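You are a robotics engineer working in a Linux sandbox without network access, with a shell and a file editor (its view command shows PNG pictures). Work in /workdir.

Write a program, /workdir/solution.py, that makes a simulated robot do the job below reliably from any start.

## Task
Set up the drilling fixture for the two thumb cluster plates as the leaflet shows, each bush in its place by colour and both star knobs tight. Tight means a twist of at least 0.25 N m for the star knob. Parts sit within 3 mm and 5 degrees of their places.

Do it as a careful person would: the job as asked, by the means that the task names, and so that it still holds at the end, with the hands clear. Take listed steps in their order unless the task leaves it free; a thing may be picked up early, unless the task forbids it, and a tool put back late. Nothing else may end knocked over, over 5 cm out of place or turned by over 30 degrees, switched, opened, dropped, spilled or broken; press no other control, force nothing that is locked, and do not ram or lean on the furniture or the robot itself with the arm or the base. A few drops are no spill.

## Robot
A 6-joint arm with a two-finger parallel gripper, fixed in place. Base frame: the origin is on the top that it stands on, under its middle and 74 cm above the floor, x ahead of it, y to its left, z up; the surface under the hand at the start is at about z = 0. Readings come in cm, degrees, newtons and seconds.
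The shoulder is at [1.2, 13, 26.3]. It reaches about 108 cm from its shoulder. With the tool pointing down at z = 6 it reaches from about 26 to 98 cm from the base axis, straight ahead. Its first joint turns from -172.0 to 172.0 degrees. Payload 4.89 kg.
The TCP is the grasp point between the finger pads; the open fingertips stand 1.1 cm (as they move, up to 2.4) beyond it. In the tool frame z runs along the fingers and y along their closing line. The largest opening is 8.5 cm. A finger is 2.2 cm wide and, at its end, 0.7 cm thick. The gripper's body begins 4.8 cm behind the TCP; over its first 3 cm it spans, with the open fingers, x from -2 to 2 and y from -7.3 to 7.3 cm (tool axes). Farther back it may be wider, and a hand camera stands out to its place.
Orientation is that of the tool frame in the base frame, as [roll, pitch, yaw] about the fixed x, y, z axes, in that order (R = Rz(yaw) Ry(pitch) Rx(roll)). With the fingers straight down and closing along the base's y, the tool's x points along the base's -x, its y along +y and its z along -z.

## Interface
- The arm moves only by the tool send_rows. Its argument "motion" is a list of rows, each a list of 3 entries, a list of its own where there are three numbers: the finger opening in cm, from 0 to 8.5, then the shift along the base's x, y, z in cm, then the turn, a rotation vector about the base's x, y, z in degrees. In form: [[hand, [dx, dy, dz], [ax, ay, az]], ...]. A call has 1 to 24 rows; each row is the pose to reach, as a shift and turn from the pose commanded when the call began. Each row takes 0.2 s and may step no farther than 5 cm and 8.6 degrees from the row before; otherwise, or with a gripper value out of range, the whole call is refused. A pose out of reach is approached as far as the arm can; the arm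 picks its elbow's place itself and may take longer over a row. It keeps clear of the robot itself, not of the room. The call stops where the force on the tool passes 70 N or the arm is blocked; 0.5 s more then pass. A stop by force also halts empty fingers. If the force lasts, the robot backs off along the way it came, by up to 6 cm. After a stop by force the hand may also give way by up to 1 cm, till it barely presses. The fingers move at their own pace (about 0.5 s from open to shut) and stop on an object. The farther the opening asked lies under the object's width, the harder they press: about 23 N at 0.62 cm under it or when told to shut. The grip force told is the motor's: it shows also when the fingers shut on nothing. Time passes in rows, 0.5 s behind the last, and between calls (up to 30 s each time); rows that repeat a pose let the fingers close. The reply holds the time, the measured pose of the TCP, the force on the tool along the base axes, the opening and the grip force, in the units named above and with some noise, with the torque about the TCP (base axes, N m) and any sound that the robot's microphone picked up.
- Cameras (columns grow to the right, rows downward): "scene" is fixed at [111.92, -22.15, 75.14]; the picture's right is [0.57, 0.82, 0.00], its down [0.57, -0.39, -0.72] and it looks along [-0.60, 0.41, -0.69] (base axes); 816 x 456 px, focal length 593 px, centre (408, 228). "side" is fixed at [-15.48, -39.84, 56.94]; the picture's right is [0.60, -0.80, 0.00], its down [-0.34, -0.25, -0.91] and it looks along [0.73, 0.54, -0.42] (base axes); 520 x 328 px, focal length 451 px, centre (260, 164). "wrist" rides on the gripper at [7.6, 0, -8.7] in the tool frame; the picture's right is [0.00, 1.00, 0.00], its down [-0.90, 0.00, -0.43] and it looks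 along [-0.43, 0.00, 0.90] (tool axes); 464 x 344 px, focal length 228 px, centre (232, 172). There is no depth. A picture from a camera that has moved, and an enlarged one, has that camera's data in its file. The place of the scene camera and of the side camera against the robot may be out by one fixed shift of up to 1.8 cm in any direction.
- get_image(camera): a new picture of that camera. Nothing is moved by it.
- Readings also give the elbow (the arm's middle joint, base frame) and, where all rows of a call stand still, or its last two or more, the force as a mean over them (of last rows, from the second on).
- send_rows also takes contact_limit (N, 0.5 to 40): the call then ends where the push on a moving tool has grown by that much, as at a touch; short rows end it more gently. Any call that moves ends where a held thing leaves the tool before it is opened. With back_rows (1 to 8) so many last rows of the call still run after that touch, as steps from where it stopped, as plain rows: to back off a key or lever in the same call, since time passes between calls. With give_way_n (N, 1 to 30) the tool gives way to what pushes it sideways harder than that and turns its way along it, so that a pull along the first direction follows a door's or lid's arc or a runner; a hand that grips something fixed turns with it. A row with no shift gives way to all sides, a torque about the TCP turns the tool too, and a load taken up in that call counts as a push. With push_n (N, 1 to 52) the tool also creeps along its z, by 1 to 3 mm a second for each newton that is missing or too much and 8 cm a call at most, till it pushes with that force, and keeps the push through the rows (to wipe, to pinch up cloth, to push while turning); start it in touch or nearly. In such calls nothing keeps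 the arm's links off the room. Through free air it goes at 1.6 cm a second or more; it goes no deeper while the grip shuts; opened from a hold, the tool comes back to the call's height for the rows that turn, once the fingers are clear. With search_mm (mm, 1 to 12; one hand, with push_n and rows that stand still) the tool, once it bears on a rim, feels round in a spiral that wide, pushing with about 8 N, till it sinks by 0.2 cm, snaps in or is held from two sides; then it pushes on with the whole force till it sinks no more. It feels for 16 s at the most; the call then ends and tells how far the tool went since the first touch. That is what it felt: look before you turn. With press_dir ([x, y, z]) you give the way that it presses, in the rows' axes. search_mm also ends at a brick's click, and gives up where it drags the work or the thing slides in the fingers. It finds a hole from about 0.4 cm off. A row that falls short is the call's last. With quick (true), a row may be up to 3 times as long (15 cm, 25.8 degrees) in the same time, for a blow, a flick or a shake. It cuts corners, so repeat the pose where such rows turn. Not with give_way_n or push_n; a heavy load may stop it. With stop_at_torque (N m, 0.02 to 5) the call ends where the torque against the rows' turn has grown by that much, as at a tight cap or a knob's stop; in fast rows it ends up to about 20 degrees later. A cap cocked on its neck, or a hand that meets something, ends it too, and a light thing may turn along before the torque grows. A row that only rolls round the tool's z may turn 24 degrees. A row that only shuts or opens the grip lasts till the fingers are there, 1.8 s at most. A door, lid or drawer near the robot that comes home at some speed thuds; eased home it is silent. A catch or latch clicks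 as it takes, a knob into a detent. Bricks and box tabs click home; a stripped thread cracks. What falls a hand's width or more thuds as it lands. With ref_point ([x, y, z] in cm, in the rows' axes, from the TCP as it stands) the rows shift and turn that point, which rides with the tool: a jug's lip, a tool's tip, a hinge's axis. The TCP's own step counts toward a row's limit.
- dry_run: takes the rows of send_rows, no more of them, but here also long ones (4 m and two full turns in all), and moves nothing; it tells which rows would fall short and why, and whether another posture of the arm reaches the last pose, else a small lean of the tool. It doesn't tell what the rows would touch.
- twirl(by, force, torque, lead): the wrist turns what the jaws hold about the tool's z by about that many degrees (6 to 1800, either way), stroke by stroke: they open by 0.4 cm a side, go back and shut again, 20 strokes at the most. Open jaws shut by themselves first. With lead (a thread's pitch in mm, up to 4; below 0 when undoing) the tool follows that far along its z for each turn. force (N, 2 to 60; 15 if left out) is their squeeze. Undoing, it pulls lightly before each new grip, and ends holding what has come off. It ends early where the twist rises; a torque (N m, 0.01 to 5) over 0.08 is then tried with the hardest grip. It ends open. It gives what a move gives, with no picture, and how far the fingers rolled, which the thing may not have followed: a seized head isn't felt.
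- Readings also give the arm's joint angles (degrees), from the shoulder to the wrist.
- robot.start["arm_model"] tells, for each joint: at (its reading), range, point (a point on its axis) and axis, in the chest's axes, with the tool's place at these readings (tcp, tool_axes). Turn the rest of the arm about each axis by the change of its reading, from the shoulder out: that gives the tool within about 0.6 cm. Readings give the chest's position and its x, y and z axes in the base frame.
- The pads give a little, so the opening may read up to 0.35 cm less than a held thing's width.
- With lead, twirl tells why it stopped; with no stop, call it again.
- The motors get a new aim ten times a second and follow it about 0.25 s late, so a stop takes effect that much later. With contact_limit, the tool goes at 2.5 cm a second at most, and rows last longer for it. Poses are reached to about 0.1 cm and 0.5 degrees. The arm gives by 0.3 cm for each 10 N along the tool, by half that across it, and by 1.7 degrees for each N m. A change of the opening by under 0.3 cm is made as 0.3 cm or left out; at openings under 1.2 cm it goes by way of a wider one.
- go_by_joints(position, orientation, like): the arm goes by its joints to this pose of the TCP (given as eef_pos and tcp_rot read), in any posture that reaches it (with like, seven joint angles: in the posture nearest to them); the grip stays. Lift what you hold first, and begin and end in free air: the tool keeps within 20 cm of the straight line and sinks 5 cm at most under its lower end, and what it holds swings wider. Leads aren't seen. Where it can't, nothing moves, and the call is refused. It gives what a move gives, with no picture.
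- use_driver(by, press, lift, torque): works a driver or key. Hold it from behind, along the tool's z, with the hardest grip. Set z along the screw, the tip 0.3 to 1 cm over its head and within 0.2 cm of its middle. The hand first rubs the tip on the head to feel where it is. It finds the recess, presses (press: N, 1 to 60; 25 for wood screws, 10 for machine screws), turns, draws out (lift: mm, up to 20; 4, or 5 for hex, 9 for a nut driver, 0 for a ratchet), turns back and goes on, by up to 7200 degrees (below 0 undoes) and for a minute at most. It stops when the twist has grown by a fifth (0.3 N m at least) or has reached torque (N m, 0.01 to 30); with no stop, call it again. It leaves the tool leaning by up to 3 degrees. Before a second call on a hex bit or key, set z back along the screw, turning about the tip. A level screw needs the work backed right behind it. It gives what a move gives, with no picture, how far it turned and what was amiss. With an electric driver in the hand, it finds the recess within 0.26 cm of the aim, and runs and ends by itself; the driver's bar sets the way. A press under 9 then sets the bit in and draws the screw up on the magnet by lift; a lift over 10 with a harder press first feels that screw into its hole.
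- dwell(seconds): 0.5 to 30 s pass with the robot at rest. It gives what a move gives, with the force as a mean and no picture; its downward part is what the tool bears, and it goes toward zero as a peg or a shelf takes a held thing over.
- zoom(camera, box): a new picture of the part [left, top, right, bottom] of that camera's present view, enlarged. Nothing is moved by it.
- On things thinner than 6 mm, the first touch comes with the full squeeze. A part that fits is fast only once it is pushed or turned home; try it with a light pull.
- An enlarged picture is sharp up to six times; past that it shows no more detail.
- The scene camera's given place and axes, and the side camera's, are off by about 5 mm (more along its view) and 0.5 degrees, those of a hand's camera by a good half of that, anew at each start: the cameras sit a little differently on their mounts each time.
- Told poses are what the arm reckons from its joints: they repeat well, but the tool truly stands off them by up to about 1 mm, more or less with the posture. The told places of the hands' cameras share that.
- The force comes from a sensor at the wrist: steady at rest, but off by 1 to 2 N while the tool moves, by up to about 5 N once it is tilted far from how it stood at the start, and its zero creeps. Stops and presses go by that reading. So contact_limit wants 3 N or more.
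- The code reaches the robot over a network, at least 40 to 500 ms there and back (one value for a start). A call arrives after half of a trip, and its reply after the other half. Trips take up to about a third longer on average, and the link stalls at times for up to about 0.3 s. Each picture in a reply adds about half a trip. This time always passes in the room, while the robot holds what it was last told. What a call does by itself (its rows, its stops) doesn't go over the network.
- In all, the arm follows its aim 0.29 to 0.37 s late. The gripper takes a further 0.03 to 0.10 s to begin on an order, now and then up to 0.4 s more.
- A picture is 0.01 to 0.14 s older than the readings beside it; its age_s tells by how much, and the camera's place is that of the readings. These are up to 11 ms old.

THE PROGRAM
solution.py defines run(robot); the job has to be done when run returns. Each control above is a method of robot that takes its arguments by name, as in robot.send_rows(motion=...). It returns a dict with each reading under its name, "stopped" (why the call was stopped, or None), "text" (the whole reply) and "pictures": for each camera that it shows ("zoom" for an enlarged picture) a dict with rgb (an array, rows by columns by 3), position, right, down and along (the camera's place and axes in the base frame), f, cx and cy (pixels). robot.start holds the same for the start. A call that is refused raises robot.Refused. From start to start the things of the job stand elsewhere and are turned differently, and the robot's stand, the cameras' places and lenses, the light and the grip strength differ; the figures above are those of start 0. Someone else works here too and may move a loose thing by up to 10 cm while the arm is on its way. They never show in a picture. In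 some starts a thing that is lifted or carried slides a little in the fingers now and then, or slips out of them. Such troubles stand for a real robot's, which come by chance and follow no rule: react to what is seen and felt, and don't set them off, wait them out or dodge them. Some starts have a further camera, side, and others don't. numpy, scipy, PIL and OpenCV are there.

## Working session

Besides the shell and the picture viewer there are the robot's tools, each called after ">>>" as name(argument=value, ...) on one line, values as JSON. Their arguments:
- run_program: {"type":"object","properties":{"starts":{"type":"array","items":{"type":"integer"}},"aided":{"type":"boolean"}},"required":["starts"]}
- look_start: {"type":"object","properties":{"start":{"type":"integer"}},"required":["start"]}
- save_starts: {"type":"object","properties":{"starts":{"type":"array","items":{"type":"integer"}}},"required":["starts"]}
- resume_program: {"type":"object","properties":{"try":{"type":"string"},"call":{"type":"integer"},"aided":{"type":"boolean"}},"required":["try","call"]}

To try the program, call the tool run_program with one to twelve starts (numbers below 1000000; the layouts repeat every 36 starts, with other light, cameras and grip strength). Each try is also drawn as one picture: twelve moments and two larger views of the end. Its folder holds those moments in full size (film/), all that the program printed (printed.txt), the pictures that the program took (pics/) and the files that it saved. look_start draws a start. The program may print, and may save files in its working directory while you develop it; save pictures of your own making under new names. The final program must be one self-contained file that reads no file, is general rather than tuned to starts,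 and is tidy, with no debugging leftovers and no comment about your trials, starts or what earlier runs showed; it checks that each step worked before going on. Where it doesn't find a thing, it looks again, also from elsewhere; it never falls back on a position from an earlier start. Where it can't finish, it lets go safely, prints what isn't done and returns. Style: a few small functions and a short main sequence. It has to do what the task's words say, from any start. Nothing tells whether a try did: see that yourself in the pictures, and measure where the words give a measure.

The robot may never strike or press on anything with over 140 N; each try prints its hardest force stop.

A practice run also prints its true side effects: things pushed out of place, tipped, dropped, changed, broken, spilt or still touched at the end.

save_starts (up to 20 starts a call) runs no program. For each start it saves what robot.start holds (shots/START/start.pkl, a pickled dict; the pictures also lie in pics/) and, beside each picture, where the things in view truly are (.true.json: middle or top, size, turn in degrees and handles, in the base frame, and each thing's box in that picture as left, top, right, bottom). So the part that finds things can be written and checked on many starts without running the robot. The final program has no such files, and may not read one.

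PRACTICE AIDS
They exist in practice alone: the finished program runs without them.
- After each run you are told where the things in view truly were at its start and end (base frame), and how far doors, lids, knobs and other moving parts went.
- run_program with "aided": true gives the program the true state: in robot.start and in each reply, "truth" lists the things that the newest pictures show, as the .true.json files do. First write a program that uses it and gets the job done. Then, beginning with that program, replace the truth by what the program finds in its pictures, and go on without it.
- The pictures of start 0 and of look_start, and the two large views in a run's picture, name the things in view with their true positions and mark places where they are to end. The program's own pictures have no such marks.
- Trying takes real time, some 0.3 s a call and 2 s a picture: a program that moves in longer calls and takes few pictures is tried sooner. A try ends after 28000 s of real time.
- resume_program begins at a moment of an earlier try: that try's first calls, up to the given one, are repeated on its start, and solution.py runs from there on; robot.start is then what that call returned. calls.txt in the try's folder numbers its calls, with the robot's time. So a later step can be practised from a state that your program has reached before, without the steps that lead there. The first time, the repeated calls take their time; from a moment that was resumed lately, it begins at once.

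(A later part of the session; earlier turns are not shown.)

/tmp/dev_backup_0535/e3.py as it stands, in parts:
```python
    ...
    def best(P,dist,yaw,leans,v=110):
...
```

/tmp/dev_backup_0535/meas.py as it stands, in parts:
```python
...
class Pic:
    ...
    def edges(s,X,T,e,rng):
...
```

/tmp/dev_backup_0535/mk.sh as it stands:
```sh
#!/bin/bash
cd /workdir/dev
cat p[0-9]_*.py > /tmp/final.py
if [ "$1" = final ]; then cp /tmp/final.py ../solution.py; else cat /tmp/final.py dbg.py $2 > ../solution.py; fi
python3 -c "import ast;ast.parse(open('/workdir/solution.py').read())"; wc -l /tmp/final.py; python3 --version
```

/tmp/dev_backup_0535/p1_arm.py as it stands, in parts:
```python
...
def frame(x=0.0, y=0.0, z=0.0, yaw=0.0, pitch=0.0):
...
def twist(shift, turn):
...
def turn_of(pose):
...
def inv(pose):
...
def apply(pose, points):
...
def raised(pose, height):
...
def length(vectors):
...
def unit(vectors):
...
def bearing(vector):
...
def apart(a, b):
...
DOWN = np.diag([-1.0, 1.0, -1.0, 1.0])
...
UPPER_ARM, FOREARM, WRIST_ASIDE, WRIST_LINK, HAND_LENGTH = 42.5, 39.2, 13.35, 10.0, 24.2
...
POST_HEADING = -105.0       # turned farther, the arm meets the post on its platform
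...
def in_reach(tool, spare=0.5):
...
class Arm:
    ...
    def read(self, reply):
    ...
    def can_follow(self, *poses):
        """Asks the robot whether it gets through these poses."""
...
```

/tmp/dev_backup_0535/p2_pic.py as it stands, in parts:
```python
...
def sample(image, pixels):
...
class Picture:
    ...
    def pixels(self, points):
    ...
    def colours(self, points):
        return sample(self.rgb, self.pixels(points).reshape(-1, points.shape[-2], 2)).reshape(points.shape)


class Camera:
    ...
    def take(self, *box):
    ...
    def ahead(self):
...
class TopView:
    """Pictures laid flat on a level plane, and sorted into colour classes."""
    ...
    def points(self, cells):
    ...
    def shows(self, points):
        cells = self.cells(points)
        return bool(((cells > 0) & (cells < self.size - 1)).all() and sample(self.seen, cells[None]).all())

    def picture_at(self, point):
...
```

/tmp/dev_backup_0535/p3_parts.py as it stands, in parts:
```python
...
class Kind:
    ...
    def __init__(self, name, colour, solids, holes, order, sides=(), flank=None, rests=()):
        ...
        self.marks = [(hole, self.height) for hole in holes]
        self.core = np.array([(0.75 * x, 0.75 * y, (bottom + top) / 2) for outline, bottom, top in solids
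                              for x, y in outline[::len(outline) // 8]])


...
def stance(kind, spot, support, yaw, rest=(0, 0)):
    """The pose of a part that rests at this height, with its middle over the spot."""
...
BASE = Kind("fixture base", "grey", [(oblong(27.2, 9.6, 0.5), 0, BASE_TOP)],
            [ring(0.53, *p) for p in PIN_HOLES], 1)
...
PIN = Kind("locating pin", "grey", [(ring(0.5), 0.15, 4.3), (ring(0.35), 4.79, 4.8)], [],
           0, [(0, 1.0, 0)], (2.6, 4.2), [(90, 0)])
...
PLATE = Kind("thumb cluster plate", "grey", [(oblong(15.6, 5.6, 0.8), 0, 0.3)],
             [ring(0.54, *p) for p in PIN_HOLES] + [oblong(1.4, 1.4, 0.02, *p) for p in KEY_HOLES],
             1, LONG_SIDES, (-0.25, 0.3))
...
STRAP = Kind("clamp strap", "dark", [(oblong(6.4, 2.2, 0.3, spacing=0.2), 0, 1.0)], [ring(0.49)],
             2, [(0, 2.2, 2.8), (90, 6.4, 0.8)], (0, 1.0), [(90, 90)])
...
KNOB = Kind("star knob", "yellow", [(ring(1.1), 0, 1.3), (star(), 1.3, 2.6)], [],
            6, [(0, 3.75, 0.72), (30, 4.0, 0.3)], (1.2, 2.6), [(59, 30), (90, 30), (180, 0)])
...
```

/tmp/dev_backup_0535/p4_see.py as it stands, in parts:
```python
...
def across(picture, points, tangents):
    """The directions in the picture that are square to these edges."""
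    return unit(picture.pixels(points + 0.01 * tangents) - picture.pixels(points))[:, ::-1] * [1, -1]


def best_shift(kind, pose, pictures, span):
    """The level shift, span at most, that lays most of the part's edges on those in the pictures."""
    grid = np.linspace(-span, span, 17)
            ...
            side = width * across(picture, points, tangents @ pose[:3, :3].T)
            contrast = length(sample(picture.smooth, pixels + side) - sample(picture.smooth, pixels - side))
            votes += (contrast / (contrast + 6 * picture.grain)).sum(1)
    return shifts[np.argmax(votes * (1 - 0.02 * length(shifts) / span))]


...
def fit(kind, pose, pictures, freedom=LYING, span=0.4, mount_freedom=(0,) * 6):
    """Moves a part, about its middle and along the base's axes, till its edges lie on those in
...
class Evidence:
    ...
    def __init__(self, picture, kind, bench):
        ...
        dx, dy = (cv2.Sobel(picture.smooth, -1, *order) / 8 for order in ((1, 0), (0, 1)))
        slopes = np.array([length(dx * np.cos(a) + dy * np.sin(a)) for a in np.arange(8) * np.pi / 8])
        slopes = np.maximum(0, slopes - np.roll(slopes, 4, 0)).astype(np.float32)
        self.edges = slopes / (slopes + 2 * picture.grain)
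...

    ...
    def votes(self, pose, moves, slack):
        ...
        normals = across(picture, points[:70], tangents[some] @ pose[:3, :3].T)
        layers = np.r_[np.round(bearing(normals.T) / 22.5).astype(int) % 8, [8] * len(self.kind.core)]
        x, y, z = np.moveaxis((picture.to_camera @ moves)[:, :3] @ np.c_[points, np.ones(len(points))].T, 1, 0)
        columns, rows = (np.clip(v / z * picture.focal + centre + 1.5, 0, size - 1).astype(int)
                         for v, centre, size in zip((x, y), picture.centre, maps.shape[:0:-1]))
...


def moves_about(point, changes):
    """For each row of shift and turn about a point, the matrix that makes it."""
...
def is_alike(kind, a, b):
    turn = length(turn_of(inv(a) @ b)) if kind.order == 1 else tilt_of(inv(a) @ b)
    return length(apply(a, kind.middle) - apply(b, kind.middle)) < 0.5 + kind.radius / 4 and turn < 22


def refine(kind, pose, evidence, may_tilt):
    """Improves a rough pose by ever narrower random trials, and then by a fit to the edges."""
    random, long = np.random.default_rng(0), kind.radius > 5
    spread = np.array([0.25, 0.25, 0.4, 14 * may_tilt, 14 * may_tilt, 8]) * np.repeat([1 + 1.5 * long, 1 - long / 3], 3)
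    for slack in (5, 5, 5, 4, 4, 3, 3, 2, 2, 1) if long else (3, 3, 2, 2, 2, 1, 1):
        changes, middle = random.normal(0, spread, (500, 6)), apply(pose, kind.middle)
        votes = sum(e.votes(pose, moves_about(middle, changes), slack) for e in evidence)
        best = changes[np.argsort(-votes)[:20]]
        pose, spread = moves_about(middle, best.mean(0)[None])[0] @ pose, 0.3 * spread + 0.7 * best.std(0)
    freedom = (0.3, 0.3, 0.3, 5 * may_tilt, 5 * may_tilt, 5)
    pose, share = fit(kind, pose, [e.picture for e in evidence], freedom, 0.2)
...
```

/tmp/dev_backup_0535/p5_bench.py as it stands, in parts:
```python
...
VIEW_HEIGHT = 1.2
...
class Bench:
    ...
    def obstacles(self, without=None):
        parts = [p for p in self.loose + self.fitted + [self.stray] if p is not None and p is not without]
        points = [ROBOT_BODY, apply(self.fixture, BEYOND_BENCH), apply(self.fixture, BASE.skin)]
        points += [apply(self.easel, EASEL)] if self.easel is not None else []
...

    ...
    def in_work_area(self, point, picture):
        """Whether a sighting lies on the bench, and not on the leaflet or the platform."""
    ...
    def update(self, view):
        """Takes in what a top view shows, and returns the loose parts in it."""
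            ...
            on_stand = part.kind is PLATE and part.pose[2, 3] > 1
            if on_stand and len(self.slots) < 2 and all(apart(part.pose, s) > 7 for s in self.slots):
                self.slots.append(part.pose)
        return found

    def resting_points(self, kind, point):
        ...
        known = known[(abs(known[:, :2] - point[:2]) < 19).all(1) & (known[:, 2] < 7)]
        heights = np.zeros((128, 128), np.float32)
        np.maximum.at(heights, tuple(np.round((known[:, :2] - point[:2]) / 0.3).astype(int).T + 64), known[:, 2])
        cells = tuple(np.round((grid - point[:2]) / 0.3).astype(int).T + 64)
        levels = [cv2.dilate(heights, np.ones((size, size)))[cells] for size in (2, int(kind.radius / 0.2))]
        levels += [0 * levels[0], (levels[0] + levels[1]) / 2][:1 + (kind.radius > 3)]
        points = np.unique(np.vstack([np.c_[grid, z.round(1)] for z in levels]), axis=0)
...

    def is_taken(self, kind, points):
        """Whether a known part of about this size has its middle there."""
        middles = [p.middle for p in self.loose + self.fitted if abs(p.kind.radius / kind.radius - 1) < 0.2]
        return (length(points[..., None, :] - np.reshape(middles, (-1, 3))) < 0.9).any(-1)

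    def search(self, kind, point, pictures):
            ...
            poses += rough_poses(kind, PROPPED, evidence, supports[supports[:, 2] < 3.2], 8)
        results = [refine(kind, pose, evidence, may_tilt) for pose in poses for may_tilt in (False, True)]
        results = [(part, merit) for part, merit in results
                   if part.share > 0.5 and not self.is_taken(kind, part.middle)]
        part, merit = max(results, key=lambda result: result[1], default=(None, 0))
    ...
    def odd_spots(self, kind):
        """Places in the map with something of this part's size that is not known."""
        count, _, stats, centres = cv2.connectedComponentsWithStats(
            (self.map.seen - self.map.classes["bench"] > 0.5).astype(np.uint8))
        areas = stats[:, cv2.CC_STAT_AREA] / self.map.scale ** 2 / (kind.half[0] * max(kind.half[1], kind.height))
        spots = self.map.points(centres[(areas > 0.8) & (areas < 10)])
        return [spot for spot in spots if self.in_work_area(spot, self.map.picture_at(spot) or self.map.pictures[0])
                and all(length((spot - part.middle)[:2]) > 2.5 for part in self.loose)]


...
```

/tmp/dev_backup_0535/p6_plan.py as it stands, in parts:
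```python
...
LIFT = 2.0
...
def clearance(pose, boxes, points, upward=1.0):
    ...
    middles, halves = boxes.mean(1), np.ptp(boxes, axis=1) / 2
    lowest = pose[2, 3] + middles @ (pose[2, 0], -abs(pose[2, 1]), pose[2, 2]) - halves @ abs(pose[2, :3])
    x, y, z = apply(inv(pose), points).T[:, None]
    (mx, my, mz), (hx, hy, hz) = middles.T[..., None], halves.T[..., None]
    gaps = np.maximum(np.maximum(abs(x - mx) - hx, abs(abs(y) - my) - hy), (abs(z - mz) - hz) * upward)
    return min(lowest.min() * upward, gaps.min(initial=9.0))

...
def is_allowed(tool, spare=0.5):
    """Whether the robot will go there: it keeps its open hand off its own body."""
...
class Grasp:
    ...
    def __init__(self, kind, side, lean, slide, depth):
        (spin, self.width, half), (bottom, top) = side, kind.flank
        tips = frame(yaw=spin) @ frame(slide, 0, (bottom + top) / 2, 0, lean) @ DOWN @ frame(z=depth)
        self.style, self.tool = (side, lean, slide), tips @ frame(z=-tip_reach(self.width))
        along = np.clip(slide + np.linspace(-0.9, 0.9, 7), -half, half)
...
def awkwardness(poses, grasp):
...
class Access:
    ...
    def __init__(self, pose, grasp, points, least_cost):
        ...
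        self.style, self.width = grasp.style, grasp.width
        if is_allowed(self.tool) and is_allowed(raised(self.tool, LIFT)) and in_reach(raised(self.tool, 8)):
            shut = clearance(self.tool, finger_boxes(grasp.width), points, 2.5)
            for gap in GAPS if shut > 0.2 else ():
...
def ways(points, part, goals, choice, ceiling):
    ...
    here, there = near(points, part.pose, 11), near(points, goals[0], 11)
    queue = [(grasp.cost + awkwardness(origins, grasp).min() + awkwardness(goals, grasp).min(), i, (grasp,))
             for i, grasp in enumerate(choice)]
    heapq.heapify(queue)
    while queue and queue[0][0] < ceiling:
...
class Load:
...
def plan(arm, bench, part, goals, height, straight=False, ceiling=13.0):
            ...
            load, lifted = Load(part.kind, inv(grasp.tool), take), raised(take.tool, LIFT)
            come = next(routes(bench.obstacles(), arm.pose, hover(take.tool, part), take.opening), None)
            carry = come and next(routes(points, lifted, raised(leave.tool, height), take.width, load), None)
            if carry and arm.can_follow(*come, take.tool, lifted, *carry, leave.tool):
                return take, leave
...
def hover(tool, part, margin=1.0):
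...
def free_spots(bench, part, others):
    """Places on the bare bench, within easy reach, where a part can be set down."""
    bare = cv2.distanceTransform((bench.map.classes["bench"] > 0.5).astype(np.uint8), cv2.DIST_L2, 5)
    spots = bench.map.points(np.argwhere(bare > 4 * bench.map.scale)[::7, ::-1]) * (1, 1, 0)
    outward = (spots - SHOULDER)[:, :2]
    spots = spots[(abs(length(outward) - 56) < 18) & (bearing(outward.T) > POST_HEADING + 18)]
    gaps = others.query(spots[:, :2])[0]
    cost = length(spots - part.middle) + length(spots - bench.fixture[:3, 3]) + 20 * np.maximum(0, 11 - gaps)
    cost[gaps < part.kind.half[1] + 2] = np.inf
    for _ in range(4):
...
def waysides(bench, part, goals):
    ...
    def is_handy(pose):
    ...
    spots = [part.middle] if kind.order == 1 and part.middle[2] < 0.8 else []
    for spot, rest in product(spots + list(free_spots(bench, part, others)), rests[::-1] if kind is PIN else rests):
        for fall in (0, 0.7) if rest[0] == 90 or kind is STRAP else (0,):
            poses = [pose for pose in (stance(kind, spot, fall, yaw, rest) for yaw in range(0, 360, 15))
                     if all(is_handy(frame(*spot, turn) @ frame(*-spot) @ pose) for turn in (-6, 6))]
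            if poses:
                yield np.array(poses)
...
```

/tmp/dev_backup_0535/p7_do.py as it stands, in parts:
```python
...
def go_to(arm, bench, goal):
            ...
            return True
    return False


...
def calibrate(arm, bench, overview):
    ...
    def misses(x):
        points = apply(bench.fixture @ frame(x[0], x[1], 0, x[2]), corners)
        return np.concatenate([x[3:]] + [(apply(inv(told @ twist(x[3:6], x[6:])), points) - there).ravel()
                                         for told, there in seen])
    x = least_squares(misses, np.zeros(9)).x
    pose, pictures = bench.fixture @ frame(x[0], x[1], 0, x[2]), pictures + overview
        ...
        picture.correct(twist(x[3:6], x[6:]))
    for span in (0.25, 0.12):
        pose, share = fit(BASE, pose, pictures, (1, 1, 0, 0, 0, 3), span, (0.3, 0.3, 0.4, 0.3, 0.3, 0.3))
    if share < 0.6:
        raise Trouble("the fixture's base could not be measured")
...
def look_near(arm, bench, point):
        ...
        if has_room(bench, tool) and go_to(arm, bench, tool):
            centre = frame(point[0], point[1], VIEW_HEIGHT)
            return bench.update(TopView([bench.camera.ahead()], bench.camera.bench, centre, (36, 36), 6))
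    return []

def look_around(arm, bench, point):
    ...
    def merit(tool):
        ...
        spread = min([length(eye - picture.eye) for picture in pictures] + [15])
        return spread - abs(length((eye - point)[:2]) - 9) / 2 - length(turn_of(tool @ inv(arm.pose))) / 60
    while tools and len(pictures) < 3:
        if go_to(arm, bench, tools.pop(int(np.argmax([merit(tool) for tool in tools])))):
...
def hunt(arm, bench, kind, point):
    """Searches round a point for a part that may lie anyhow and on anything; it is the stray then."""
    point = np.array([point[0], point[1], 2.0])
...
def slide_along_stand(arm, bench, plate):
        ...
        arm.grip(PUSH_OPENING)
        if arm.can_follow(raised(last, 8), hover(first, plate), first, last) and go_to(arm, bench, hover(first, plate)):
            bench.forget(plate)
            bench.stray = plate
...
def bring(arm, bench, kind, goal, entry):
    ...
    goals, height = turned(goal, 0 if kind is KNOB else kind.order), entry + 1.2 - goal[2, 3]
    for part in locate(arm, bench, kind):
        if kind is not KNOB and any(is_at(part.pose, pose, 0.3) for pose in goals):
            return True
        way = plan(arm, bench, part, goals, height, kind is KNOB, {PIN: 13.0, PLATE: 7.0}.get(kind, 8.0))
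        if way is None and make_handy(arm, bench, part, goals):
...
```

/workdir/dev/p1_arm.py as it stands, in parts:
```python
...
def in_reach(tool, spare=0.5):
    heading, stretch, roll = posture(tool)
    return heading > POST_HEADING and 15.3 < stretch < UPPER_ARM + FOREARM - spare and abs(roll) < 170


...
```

```bash
cd /workdir/dev; cat > /tmp/tidy.py <<'E'
def rep(f, a, b):
    s = open(f).read()
    assert s.count(a) == 1, (f, a, s.count(a))
    open(f, 'w').write(s.replace(a, b))
rep('p1_arm.py', """    return heading > POST_HEADING and 15.3 < stretch < UPPER_ARM + FOREARM - spare and abs(roll) < 170
""", """    longest = UPPER_ARM + FOREARM - spare
    return heading > POST_HEADING and 15.3 < stretch < longest and abs(roll) < 170
""")
rep('p1_arm.py', """            return False
""" , """            return False
""") if False else None
rep('p2_pic.py', """        return sample(self.rgb, self.pixels(points).reshape(-1, points.shape[-2], 2)).reshape(points.shape)
""", """        pixels = self.pixels(points).reshape(-1, points.shape[-2], 2)
        return sample(self.rgb, pixels).reshape(points.shape)
""")
rep('p2_pic.py', """        return bool(((cells > 0) & (cells < self.size - 1)).all() and sample(self.seen, cells[None]).all())
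""", """        inside = ((cells > 0) & (cells < self.size - 1)).all()
        return bool(inside and sample(self.seen, cells[None]).all())
""")
rep('p3_parts.py', """        self.core = np.array([(0.75 * x, 0.75 * y, (bottom + top) / 2) for outline, bottom, top in solids
                              for x, y in outline[::len(outline) // 8]])
""", """        self.core = np.array([(0.75 * x, 0.75 * y, (bottom + top) / 2)
                              for o, bottom, top in solids for x, y in o[::len(o) // 8]])
""")
rep('p4_see.py', """    return unit(picture.pixels(points + 0.01 * tangents) - picture.pixels(points))[:, ::-1] * [1, -1]
""", """    along = unit(picture.pixels(points + 0.01 * tangents) - picture.pixels(points))
    return along[:, ::-1] * [1, -1]
""")
rep('p4_see.py', '''"""The level shift, span at most, that lays most of the part's edges on those in the pictures."""''',
    '''"""The level shift, up to span, that lays most of the part's edges on the pictures' edges."""''')
rep('p4_see.py', """            contrast = length(sample(picture.smooth, pixels + side) - sample(picture.smooth, pixels - side))
""", """            left, right = (sample(picture.smooth, pixels + s) for s in (side, -side))
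            contrast = length(left - right)
""")
rep('p4_see.py', """        slopes = np.array([length(dx * np.cos(a) + dy * np.sin(a)) for a in np.arange(8) * np.pi / 8])
""", """        angles = np.arange(8) * np.pi / 8
        slopes = np.array([length(dx * np.cos(a) + dy * np.sin(a)) for a in angles])
""")
rep('p4_see.py', """        layers = np.r_[np.round(bearing(normals.T) / 22.5).astype(int) % 8, [8] * len(self.kind.core)]
        x, y, z = np.moveaxis((picture.to_camera @ moves)[:, :3] @ np.c_[points, np.ones(len(points))].T, 1, 0)
""", """        directions = np.round(bearing(normals.T) / 22.5).astype(int) % 8
        layers = np.r_[directions, [8] * len(self.kind.core)]
        seen = (picture.to_camera @ moves)[:, :3] @ np.c_[points, np.ones(len(points))].T
        x, y, z = np.moveaxis(seen, 1, 0)
""")
rep('p4_see.py', """    return length(apply(a, kind.middle) - apply(b, kind.middle)) < 0.5 + kind.radius / 4 and turn < 22
""", """    shift = length(apply(a, kind.middle) - apply(b, kind.middle))
    return shift < 0.5 + kind.radius / 4 and turn < 22
""")
rep('p4_see.py', """    spread = np.array([0.25, 0.25, 0.4, 14 * may_tilt, 14 * may_tilt, 8]) * np.repeat([1 + 1.5 * long, 1 - long / 3], 3)
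""", """    spread = np.array([0.25, 0.25, 0.4, 14 * may_tilt, 14 * may_tilt, 8])
    spread *= np.repeat([1 + 1.5 * long, 1 - long / 3], 3)
""")
rep('p4_see.py', """        pose, spread = moves_about(middle, best.mean(0)[None])[0] @ pose, 0.3 * spread + 0.7 * best.std(0)
""", """        pose = moves_about(middle, best.mean(0)[None])[0] @ pose
        spread = 0.3 * spread + 0.7 * best.std(0)
""")
rep('p5_bench.py', """        parts = [p for p in self.loose + self.fitted + [self.stray] if p is not None and p is not without]
""", """        parts = [p for p in self.loose + self.fitted + [self.stray] if p not in (None, without)]
""")
rep('p5_bench.py', """            if on_stand and len(self.slots) < 2 and all(apart(part.pose, s) > 7 for s in self.slots):
""", """            is_new = len(self.slots) < 2 and all(apart(part.pose, slot) > 7 for slot in self.slots)
            if on_stand and is_new:
""")
rep('p5_bench.py', """        heights = np.zeros((128, 128), np.float32)
        np.maximum.at(heights, tuple(np.round((known[:, :2] - point[:2]) / 0.3).astype(int).T + 64), known[:, 2])
        cells = tuple(np.round((grid - point[:2]) / 0.3).astype(int).T + 64)
        levels = [cv2.dilate(heights, np.ones((size, size)))[cells] for size in (2, int(kind.radius / 0.2))]
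""", """
        def cells(spots):
            return tuple(np.round((spots[:, :2] - point[:2]) / 0.3).astype(int).T + 64)
        heights = np.zeros((128, 128), np.float32)
        np.maximum.at(heights, cells(known), known[:, 2])
        levels = [cv2.dilate(heights, np.ones((size, size)))[cells(grid)]
                  for size in (2, int(kind.radius / 0.2))]
""")
rep('p5_bench.py', """        middles = [p.middle for p in self.loose + self.fitted if abs(p.kind.radius / kind.radius - 1) < 0.2]
""", """        middles = [part.middle for part in self.loose + self.fitted
                   if abs(part.kind.radius / kind.radius - 1) < 0.2]
""")
rep('p5_bench.py', """        results = [refine(kind, pose, evidence, may_tilt) for pose in poses for may_tilt in (False, True)]
""", """        results = [refine(kind, pose, evidence, may_tilt)
                   for pose, may_tilt in product(poses, (False, True))]
""")
rep('p5_bench.py', """        count, _, stats, centres = cv2.connectedComponentsWithStats(
            (self.map.seen - self.map.classes["bench"] > 0.5).astype(np.uint8))
        areas = stats[:, cv2.CC_STAT_AREA] / self.map.scale ** 2 / (kind.half[0] * max(kind.half[1], kind.height))
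        spots = self.map.points(centres[(areas > 0.8) & (areas < 10)])
        return [spot for spot in spots if self.in_work_area(spot, self.map.picture_at(spot) or self.map.pictures[0])
                and all(length((spot - part.middle)[:2]) > 2.5 for part in self.loose)]
""", """        view = self.map
        _, _, stats, centres = cv2.connectedComponentsWithStats(
            (view.seen - view.classes["bench"] > 0.5).astype(np.uint8))
        size = kind.half[0] * max(kind.half[1], kind.height) * view.scale ** 2
        areas = stats[:, cv2.CC_STAT_AREA] / size
        return [spot for spot in view.points(centres[(areas > 0.8) & (areas < 10)])
                if self.in_work_area(spot, view.picture_at(spot) or view.pictures[0])
                and all(length((spot - part.middle)[:2]) > 2.5 for part in self.loose)]
""")
rep('p6_plan.py', """    lowest = pose[2, 3] + middles @ (pose[2, 0], -abs(pose[2, 1]), pose[2, 2]) - halves @ abs(pose[2, :3])
""", """    up = pose[2, :3]
    lowest = pose[2, 3] + middles @ (up[0], -abs(up[1]), up[2]) - halves @ abs(up)
""")
rep('p6_plan.py', """    gaps = np.maximum(np.maximum(abs(x - mx) - hx, abs(abs(y) - my) - hy), (abs(z - mz) - hz) * upward)
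""", """    aside = np.maximum(abs(x - mx) - hx, abs(abs(y) - my) - hy)
    gaps = np.maximum(aside, (abs(z - mz) - hz) * upward)
""")
rep('p6_plan.py', """        tips = frame(yaw=spin) @ frame(slide, 0, (bottom + top) / 2, 0, lean) @ DOWN @ frame(z=depth)
""", """        middle = frame(yaw=spin) @ frame(slide, 0, (bottom + top) / 2, 0, lean)
        tips = middle @ DOWN @ frame(z=depth)
""")
rep('p6_plan.py', """        if is_allowed(self.tool) and is_allowed(raised(self.tool, LIFT)) and in_reach(raised(self.tool, 8)):
""", """        can_rise = is_allowed(raised(self.tool, LIFT)) and in_reach(raised(self.tool, 8))
        if can_rise and is_allowed(self.tool):
""")
rep('p6_plan.py', """    queue = [(grasp.cost + awkwardness(origins, grasp).min() + awkwardness(goals, grasp).min(), i, (grasp,))
             for i, grasp in enumerate(choice)]
""", """    queue = [(grasp.cost + awkwardness(origins, grasp).min() + awkwardness(goals, grasp).min(),
              i, (grasp,)) for i, grasp in enumerate(choice)]
""")
rep('p6_plan.py', """            come = next(routes(bench.obstacles(), arm.pose, hover(take.tool, part), take.opening), None)
            carry = come and next(routes(points, lifted, raised(leave.tool, height), take.width, load), None)
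""", """            over_part, over_goal = hover(take.tool, part), raised(leave.tool, height)
            come = next(routes(bench.obstacles(), arm.pose, over_part, take.opening), None)
            carry = come and next(routes(points, lifted, over_goal, take.width, load), None)
""")
rep('p6_plan.py', """    bare = cv2.distanceTransform((bench.map.classes["bench"] > 0.5).astype(np.uint8), cv2.DIST_L2, 5)
    spots = bench.map.points(np.argwhere(bare > 4 * bench.map.scale)[::7, ::-1]) * (1, 1, 0)
""", """    bare = (bench.map.classes["bench"] > 0.5).astype(np.uint8)
    room = cv2.distanceTransform(bare, cv2.DIST_L2, 5) / bench.map.scale
    spots = bench.map.points(np.argwhere(room > 4)[::7, ::-1]) * (1, 1, 0)
""")
rep('p6_plan.py', """    cost = length(spots - part.middle) + length(spots - bench.fixture[:3, 3]) + 20 * np.maximum(0, 11 - gaps)
""", """    detour = length(spots - part.middle) + length(spots - bench.fixture[:3, 3])
    cost = detour + 20 * np.maximum(0, 11 - gaps)
""")
rep('p6_plan.py', """    for spot, rest in product(spots + list(free_spots(bench, part, others)), rests[::-1] if kind is PIN else rests):
        for fall in (0, 0.7) if rest[0] == 90 or kind is STRAP else (0,):
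            poses = [pose for pose in (stance(kind, spot, fall, yaw, rest) for yaw in range(0, 360, 15))
                     if all(is_handy(frame(*spot, turn) @ frame(*-spot) @ pose) for turn in (-6, 6))]
""", """    spots += free_spots(bench, part, others)
    for spot, rest in product(spots, rests[::-1] if kind is PIN else rests):
        swivels = [frame(*spot, turn) @ frame(*-spot) for turn in (-6, 6)]
        for fall in (0, 0.7) if rest[0] == 90 or kind is STRAP else (0,):
            poses = [stance(kind, spot, fall, yaw, rest) for yaw in range(0, 360, 15)]
            poses = [pose for pose in poses if all(is_handy(swivel @ pose) for swivel in swivels)]
""")
rep('p7_do.py', """        return np.concatenate([x[3:]] + [(apply(inv(told @ twist(x[3:6], x[6:])), points) - there).ravel()
                                         for told, there in seen])
""", """        error = twist(x[3:6], x[6:])
        return np.concatenate([x[3:]] + [(apply(inv(told @ error), points) - there).ravel()
                                         for told, there in seen])
""")
rep('p7_do.py', """    for span in (0.25, 0.12):
        pose, share = fit(BASE, pose, pictures, (1, 1, 0, 0, 0, 3), span, (0.3, 0.3, 0.4, 0.3, 0.3, 0.3))
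""", """    mount_freedom = (0.3, 0.3, 0.4, 0.3, 0.3, 0.3)
    for span in (0.25, 0.12):
        pose, share = fit(BASE, pose, pictures, (1, 1, 0, 0, 0, 3), span, mount_freedom)
""")
rep('p7_do.py', """            centre = frame(point[0], point[1], VIEW_HEIGHT)
            return bench.update(TopView([bench.camera.ahead()], bench.camera.bench, centre, (36, 36), 6))
""", """            camera, centre = bench.camera, frame(point[0], point[1], VIEW_HEIGHT)
            return bench.update(TopView([camera.ahead()], camera.bench, centre, (36, 36), 6))
""")
rep('p7_do.py', """        return spread - abs(length((eye - point)[:2]) - 9) / 2 - length(turn_of(tool @ inv(arm.pose))) / 60
""", """        turn = length(turn_of(tool @ inv(arm.pose)))
        return spread - abs(length((eye - point)[:2]) - 9) / 2 - turn / 60
""")
rep('p7_do.py', '''"""Searches round a point for a part that may lie anyhow and on anything; it is the stray then."""''',
    '''"""Searches round a point for a part that may lie anyhow; what it finds is the stray then."""''')
rep('p7_do.py', """        if arm.can_follow(raised(last, 8), hover(first, plate), first, last) and go_to(arm, bench, hover(first, plate)):
""", """        above = hover(first, plate)
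        if arm.can_follow(raised(last, 8), above, first, last) and go_to(arm, bench, above):
""")
rep('p7_do.py', """    for part in locate(arm, bench, kind):
        if kind is not KNOB and any""", """    ceiling = {PIN: 13.0, PLATE: 7.0}.get(kind, 8.0)
    for part in locate(arm, bench, kind):
        if kind is not KNOB and any""")
rep('p7_do.py', """kind is KNOB, {PIN: 13.0, PLATE: 7.0}.get(kind, 8.0))""", """kind is KNOB, ceiling)""")
E
python3 /tmp/tidy.py && awk 'length>100{print FILENAME":"FNR": "$0}' p[0-9]_*.py; for f in p[0-9]_*.py; do echo $f; head -3 $f | cat -A | cut -c1-40; tail -2 $f | cat -A | cut -c1-40; done
```

```text
p1_arm.py
"""Sets up the drilling fixture for the 
$
Lengths are in cm, angles in degrees, po
        except self.robot.Refused:$
            return False$
p2_pic.py
$
# --------------------------------------
$
        column, row = np.round(self.cell
        return self.pictures[self.source
p3_parts.py
$
# --------------------------------------
$
           (WASHER, STUDS, 5.3, STUD_TOP
           (KNOB, STUDS, 5.7, STUD_TOP)]
p4_see.py
$
# --------------------------------------
$
    votes = np.mean([e.votes(pose, np.ey
    return Part(kind, pose, share), shar
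p5_bench.py
$
$
# --------------------------------------
    offset = apply(inv(frame(*part.middl
    return (abs(offset) < part.kind.half
p6_plan.py
$
$
# --------------------------------------
                for tool in (hover(first
            yield first, last$
p7_do.py
$
$
# --------------------------------------
    pose, share = fit(part.kind, goal, [
    return share > (0.72 if part.kind is
p9_main.py
$
$
# --------------------------------------
        print(f"Stopped: {trouble}. Not 
    arm.glide(at_height(arm.pose, max(ar
```

```bash
cd /workdir/dev; for f in p2_pic.py p3_parts.py p4_see.py; do sed -i '1i\\' $f; done; ./mk.sh dev; cd ..; ls runs | tr '\n' ' '; for d in runs/02[0-9]_* runs/03*_*; do if [ -f $d/log.txt ] && ! grep -q DROP $d/log.txt; then grep -H "PRINT" $d/log.txt | cut -c1-170; fi; done | tail -80
```

```text
1674 /tmp/final.py
Python 3.13.15
002_start0 003_start17 004_start0 005_start0 006_start0 007_start0 008_start12 008_start14 008_start2 009_start10 009_start13 009_start16 009_start17 009_start4 009_start5 009_start6 009_start8 010_start0 010_start12 010_start2 011_start10 011_start13 011_start6 012_start13 013_start0 013_start1 013_start11 013_start14 013_start15 013_start2 013_start3 013_start4 013_start5 013_start7 013_start8 013_start9 014_start9 015_start9 016_start1 017_start0 018_start0 019_start9 020_start0 020_start12 020_start8 020_start9 021_start1 021_start10 021_start14 021_start17 021_start3 021_start6 022_start36 022_start38 022_start42 022_start43 022_start44 022_start45 022_start46 022_start50 022_start51 022_start52 022_start54 022_start55 023_start36 023_start47 023_start48 023_start49 023_start51 023_start52 023_start53 023_start54 024_start54 025_start54 026_start20 026_start21 026_start22 026_start23 026_start24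 026_start25 026_start26 026_start27 027_start24 028_start0 028_start24 029_start21 029_start22 029_start24 029_start37 029_start39 029_start40 029_start41 029_start54 030_start12 030_start24 030_start45 030_start9 031_start54 032_start56 032_start57 032_start58 032_start59 032_start60 032_start61 032_start62 032_start63 runs/020_start8/log.txt: 159.2 c102  PRINT Trying again: a move was stopped (stopped in row 17: the held thing left the tool; the commanded pose is now the measured one).
runs/022_start38/log.txt: 224.3 c169  PRINT Trying again: the drill template is no longer where it was.
runs/022_start42/log.txt: 227.5 c169  PRINT Trying again: the drill template is no longer where it was.
runs/022_start42/log.txt: 377.8 c285  PRINT Trying again: the black bush is no longer where it was.
runs/022_start43/log.txt: 153.9 c98   PRINT Trying again: the backing board is no longer where it was.
runs/022_start43/log.txt: 253.4 c162  PRINT Trying again: the fingers met something beside the thumb cluster plate.
runs/022_start43/log.txt: 289.8 c184  PRINT Trying again: the fingers met something beside the thumb cluster plate.
runs/022_start43/log.txt: 327.8 c206  PRINT Trying again: the fingers met something beside the thumb cluster plate.
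runs/022_start45/log.txt: 489.6 c435  PRINT Trying again: the clamp washer is no longer where it was.
runs/022_start45/log.txt: 574.5 c504  PRINT Trying again: the clamp washer is no longer where it was.
runs/022_start45/log.txt: 796.9 c655  PRINT Trying again: the clamp washer is no longer where it was.
runs/022_start46/log.txt: 282.4 c200  PRINT Trying again: a move was stopped (stopped in row 3: the held thing left the tool; the commanded pose is now the measured one).
runs/022_start46/log.txt: 384.4 c269  PRINT Trying again: the black bush is no longer where it was.
runs/022_start50/log.txt: 203.7 c169  PRINT Trying again: the drill template is no longer where it was.
runs/022_start55/log.txt: 217.4 c169  PRINT Trying again: the drill template is no longer where it was.
runs/023_start51/log.txt: 166.8 c118  PRINT Trying again: the backing board is no longer where it was.
runs/023_start53/log.txt: 106.0 c86   PRINT Trying again: a move was stopped (stopped in row 3: the held thing left the tool; the commanded pose is now the measured one).
runs/025_start54/log.txt:  68.6 c53   PRINT Trying again: the clamp strap is no longer where it was.
runs/026_start21/log.txt: 190.5 c127  PRINT Trying again: a move was stopped (stopped in row 7: the held thing left the tool; the commanded pose is now the measured one).
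runs/026_start21/log.txt: 498.7 c321  PRINT Stopped: no thumb cluster plate was found that can be taken. Not fitted: thumb cluster plate, drill template, gold bush, gold 
runs/026_start22/log.txt:  20.9 c22   PRINT Stopped: the fixture's base was not found. Not fitted: locating pin, locating pin, backing board, thumb cluster plate, thumb c
runs/026_start24/log.txt: 419.4 c429  PRINT Stopped: no backing board was found that can be taken. Not fitted: backing board, thumb cluster plate, thumb cluster plate, dr
runs/026_start25/log.txt: 260.1 c171  PRINT Trying again: the drill template is no longer where it was.
runs/026_start27/log.txt:  76.4 c60   PRINT Trying again: a move was stopped (stopped in row 3: the held thing left the tool; the commanded pose is now the measured one).
runs/026_start27/log.txt: 180.2 c131  PRINT Trying again: a move was stopped (stopped in row 6: the held thing left the tool; the commanded pose is now the measured one).
runs/029_start21/log.txt: 419.1 c273  PRINT Trying again: the black bush is no longer where it was.
runs/029_start21/log.txt: 446.7 c292  PRINT Trying again: a move was stopped (stopped in row 6: the held thing left the tool; the commanded pose is now the measured one).
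runs/029_start22/log.txt: 455.2 c326  PRINT Trying again: the clamp strap is no longer where it was.
runs/029_start24/log.txt: 160.1 c121  PRINT Trying again: the backing board is no longer where it was.
runs/029_start24/log.txt: 524.9 c336  PRINT Stopped: no thumb cluster plate was found that can be taken. Not fitted: thumb cluster plate, drill template, gold bush, gold 
runs/029_start37/log.txt: 243.5 c202  PRINT Trying again: the gold bush is no longer where it was.
runs/029_start41/log.txt: 122.7 c102  PRINT Trying again: the backing board is no longer where it was.
runs/029_start54/log.txt: 130.5 c102  PRINT Trying again: the backing board is no longer where it was.
runs/029_start54/log.txt: 223.4 c169  PRINT Trying again: a move was stopped (stopped in row 4: the held thing left the tool; the commanded pose is now the measured one).
runs/029_start54/log.txt: 662.0 c464  PRINT Trying again: the star knob does not run down to its seat.
runs/030_start24/log.txt: 177.9 c129  PRINT Trying again: a move was stopped (stopped in row 12: the held thing left the tool; the commanded pose is now the measured one)
runs/030_start24/log.txt: 592.3 c374  PRINT Stopped: no thumb cluster plate was found that can be taken. Not fitted: thumb cluster plate.
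runs/032_start60/log.txt: 552.3 c354  PRINT Trying again: there is no clear way.
runs/032_start62/log.txt: 418.8 c325  PRINT Trying again: the clamp strap is no longer where it was.
runs/032_start63/log.txt: 147.8 c109  PRINT Trying again: a move was stopped (stopped in row 14: the held thing left the tool; the commanded pose is now the measured one)
runs/032_start63/log.txt: 323.1 c229  PRINT Trying again: the gold bush is no longer where it was.
```

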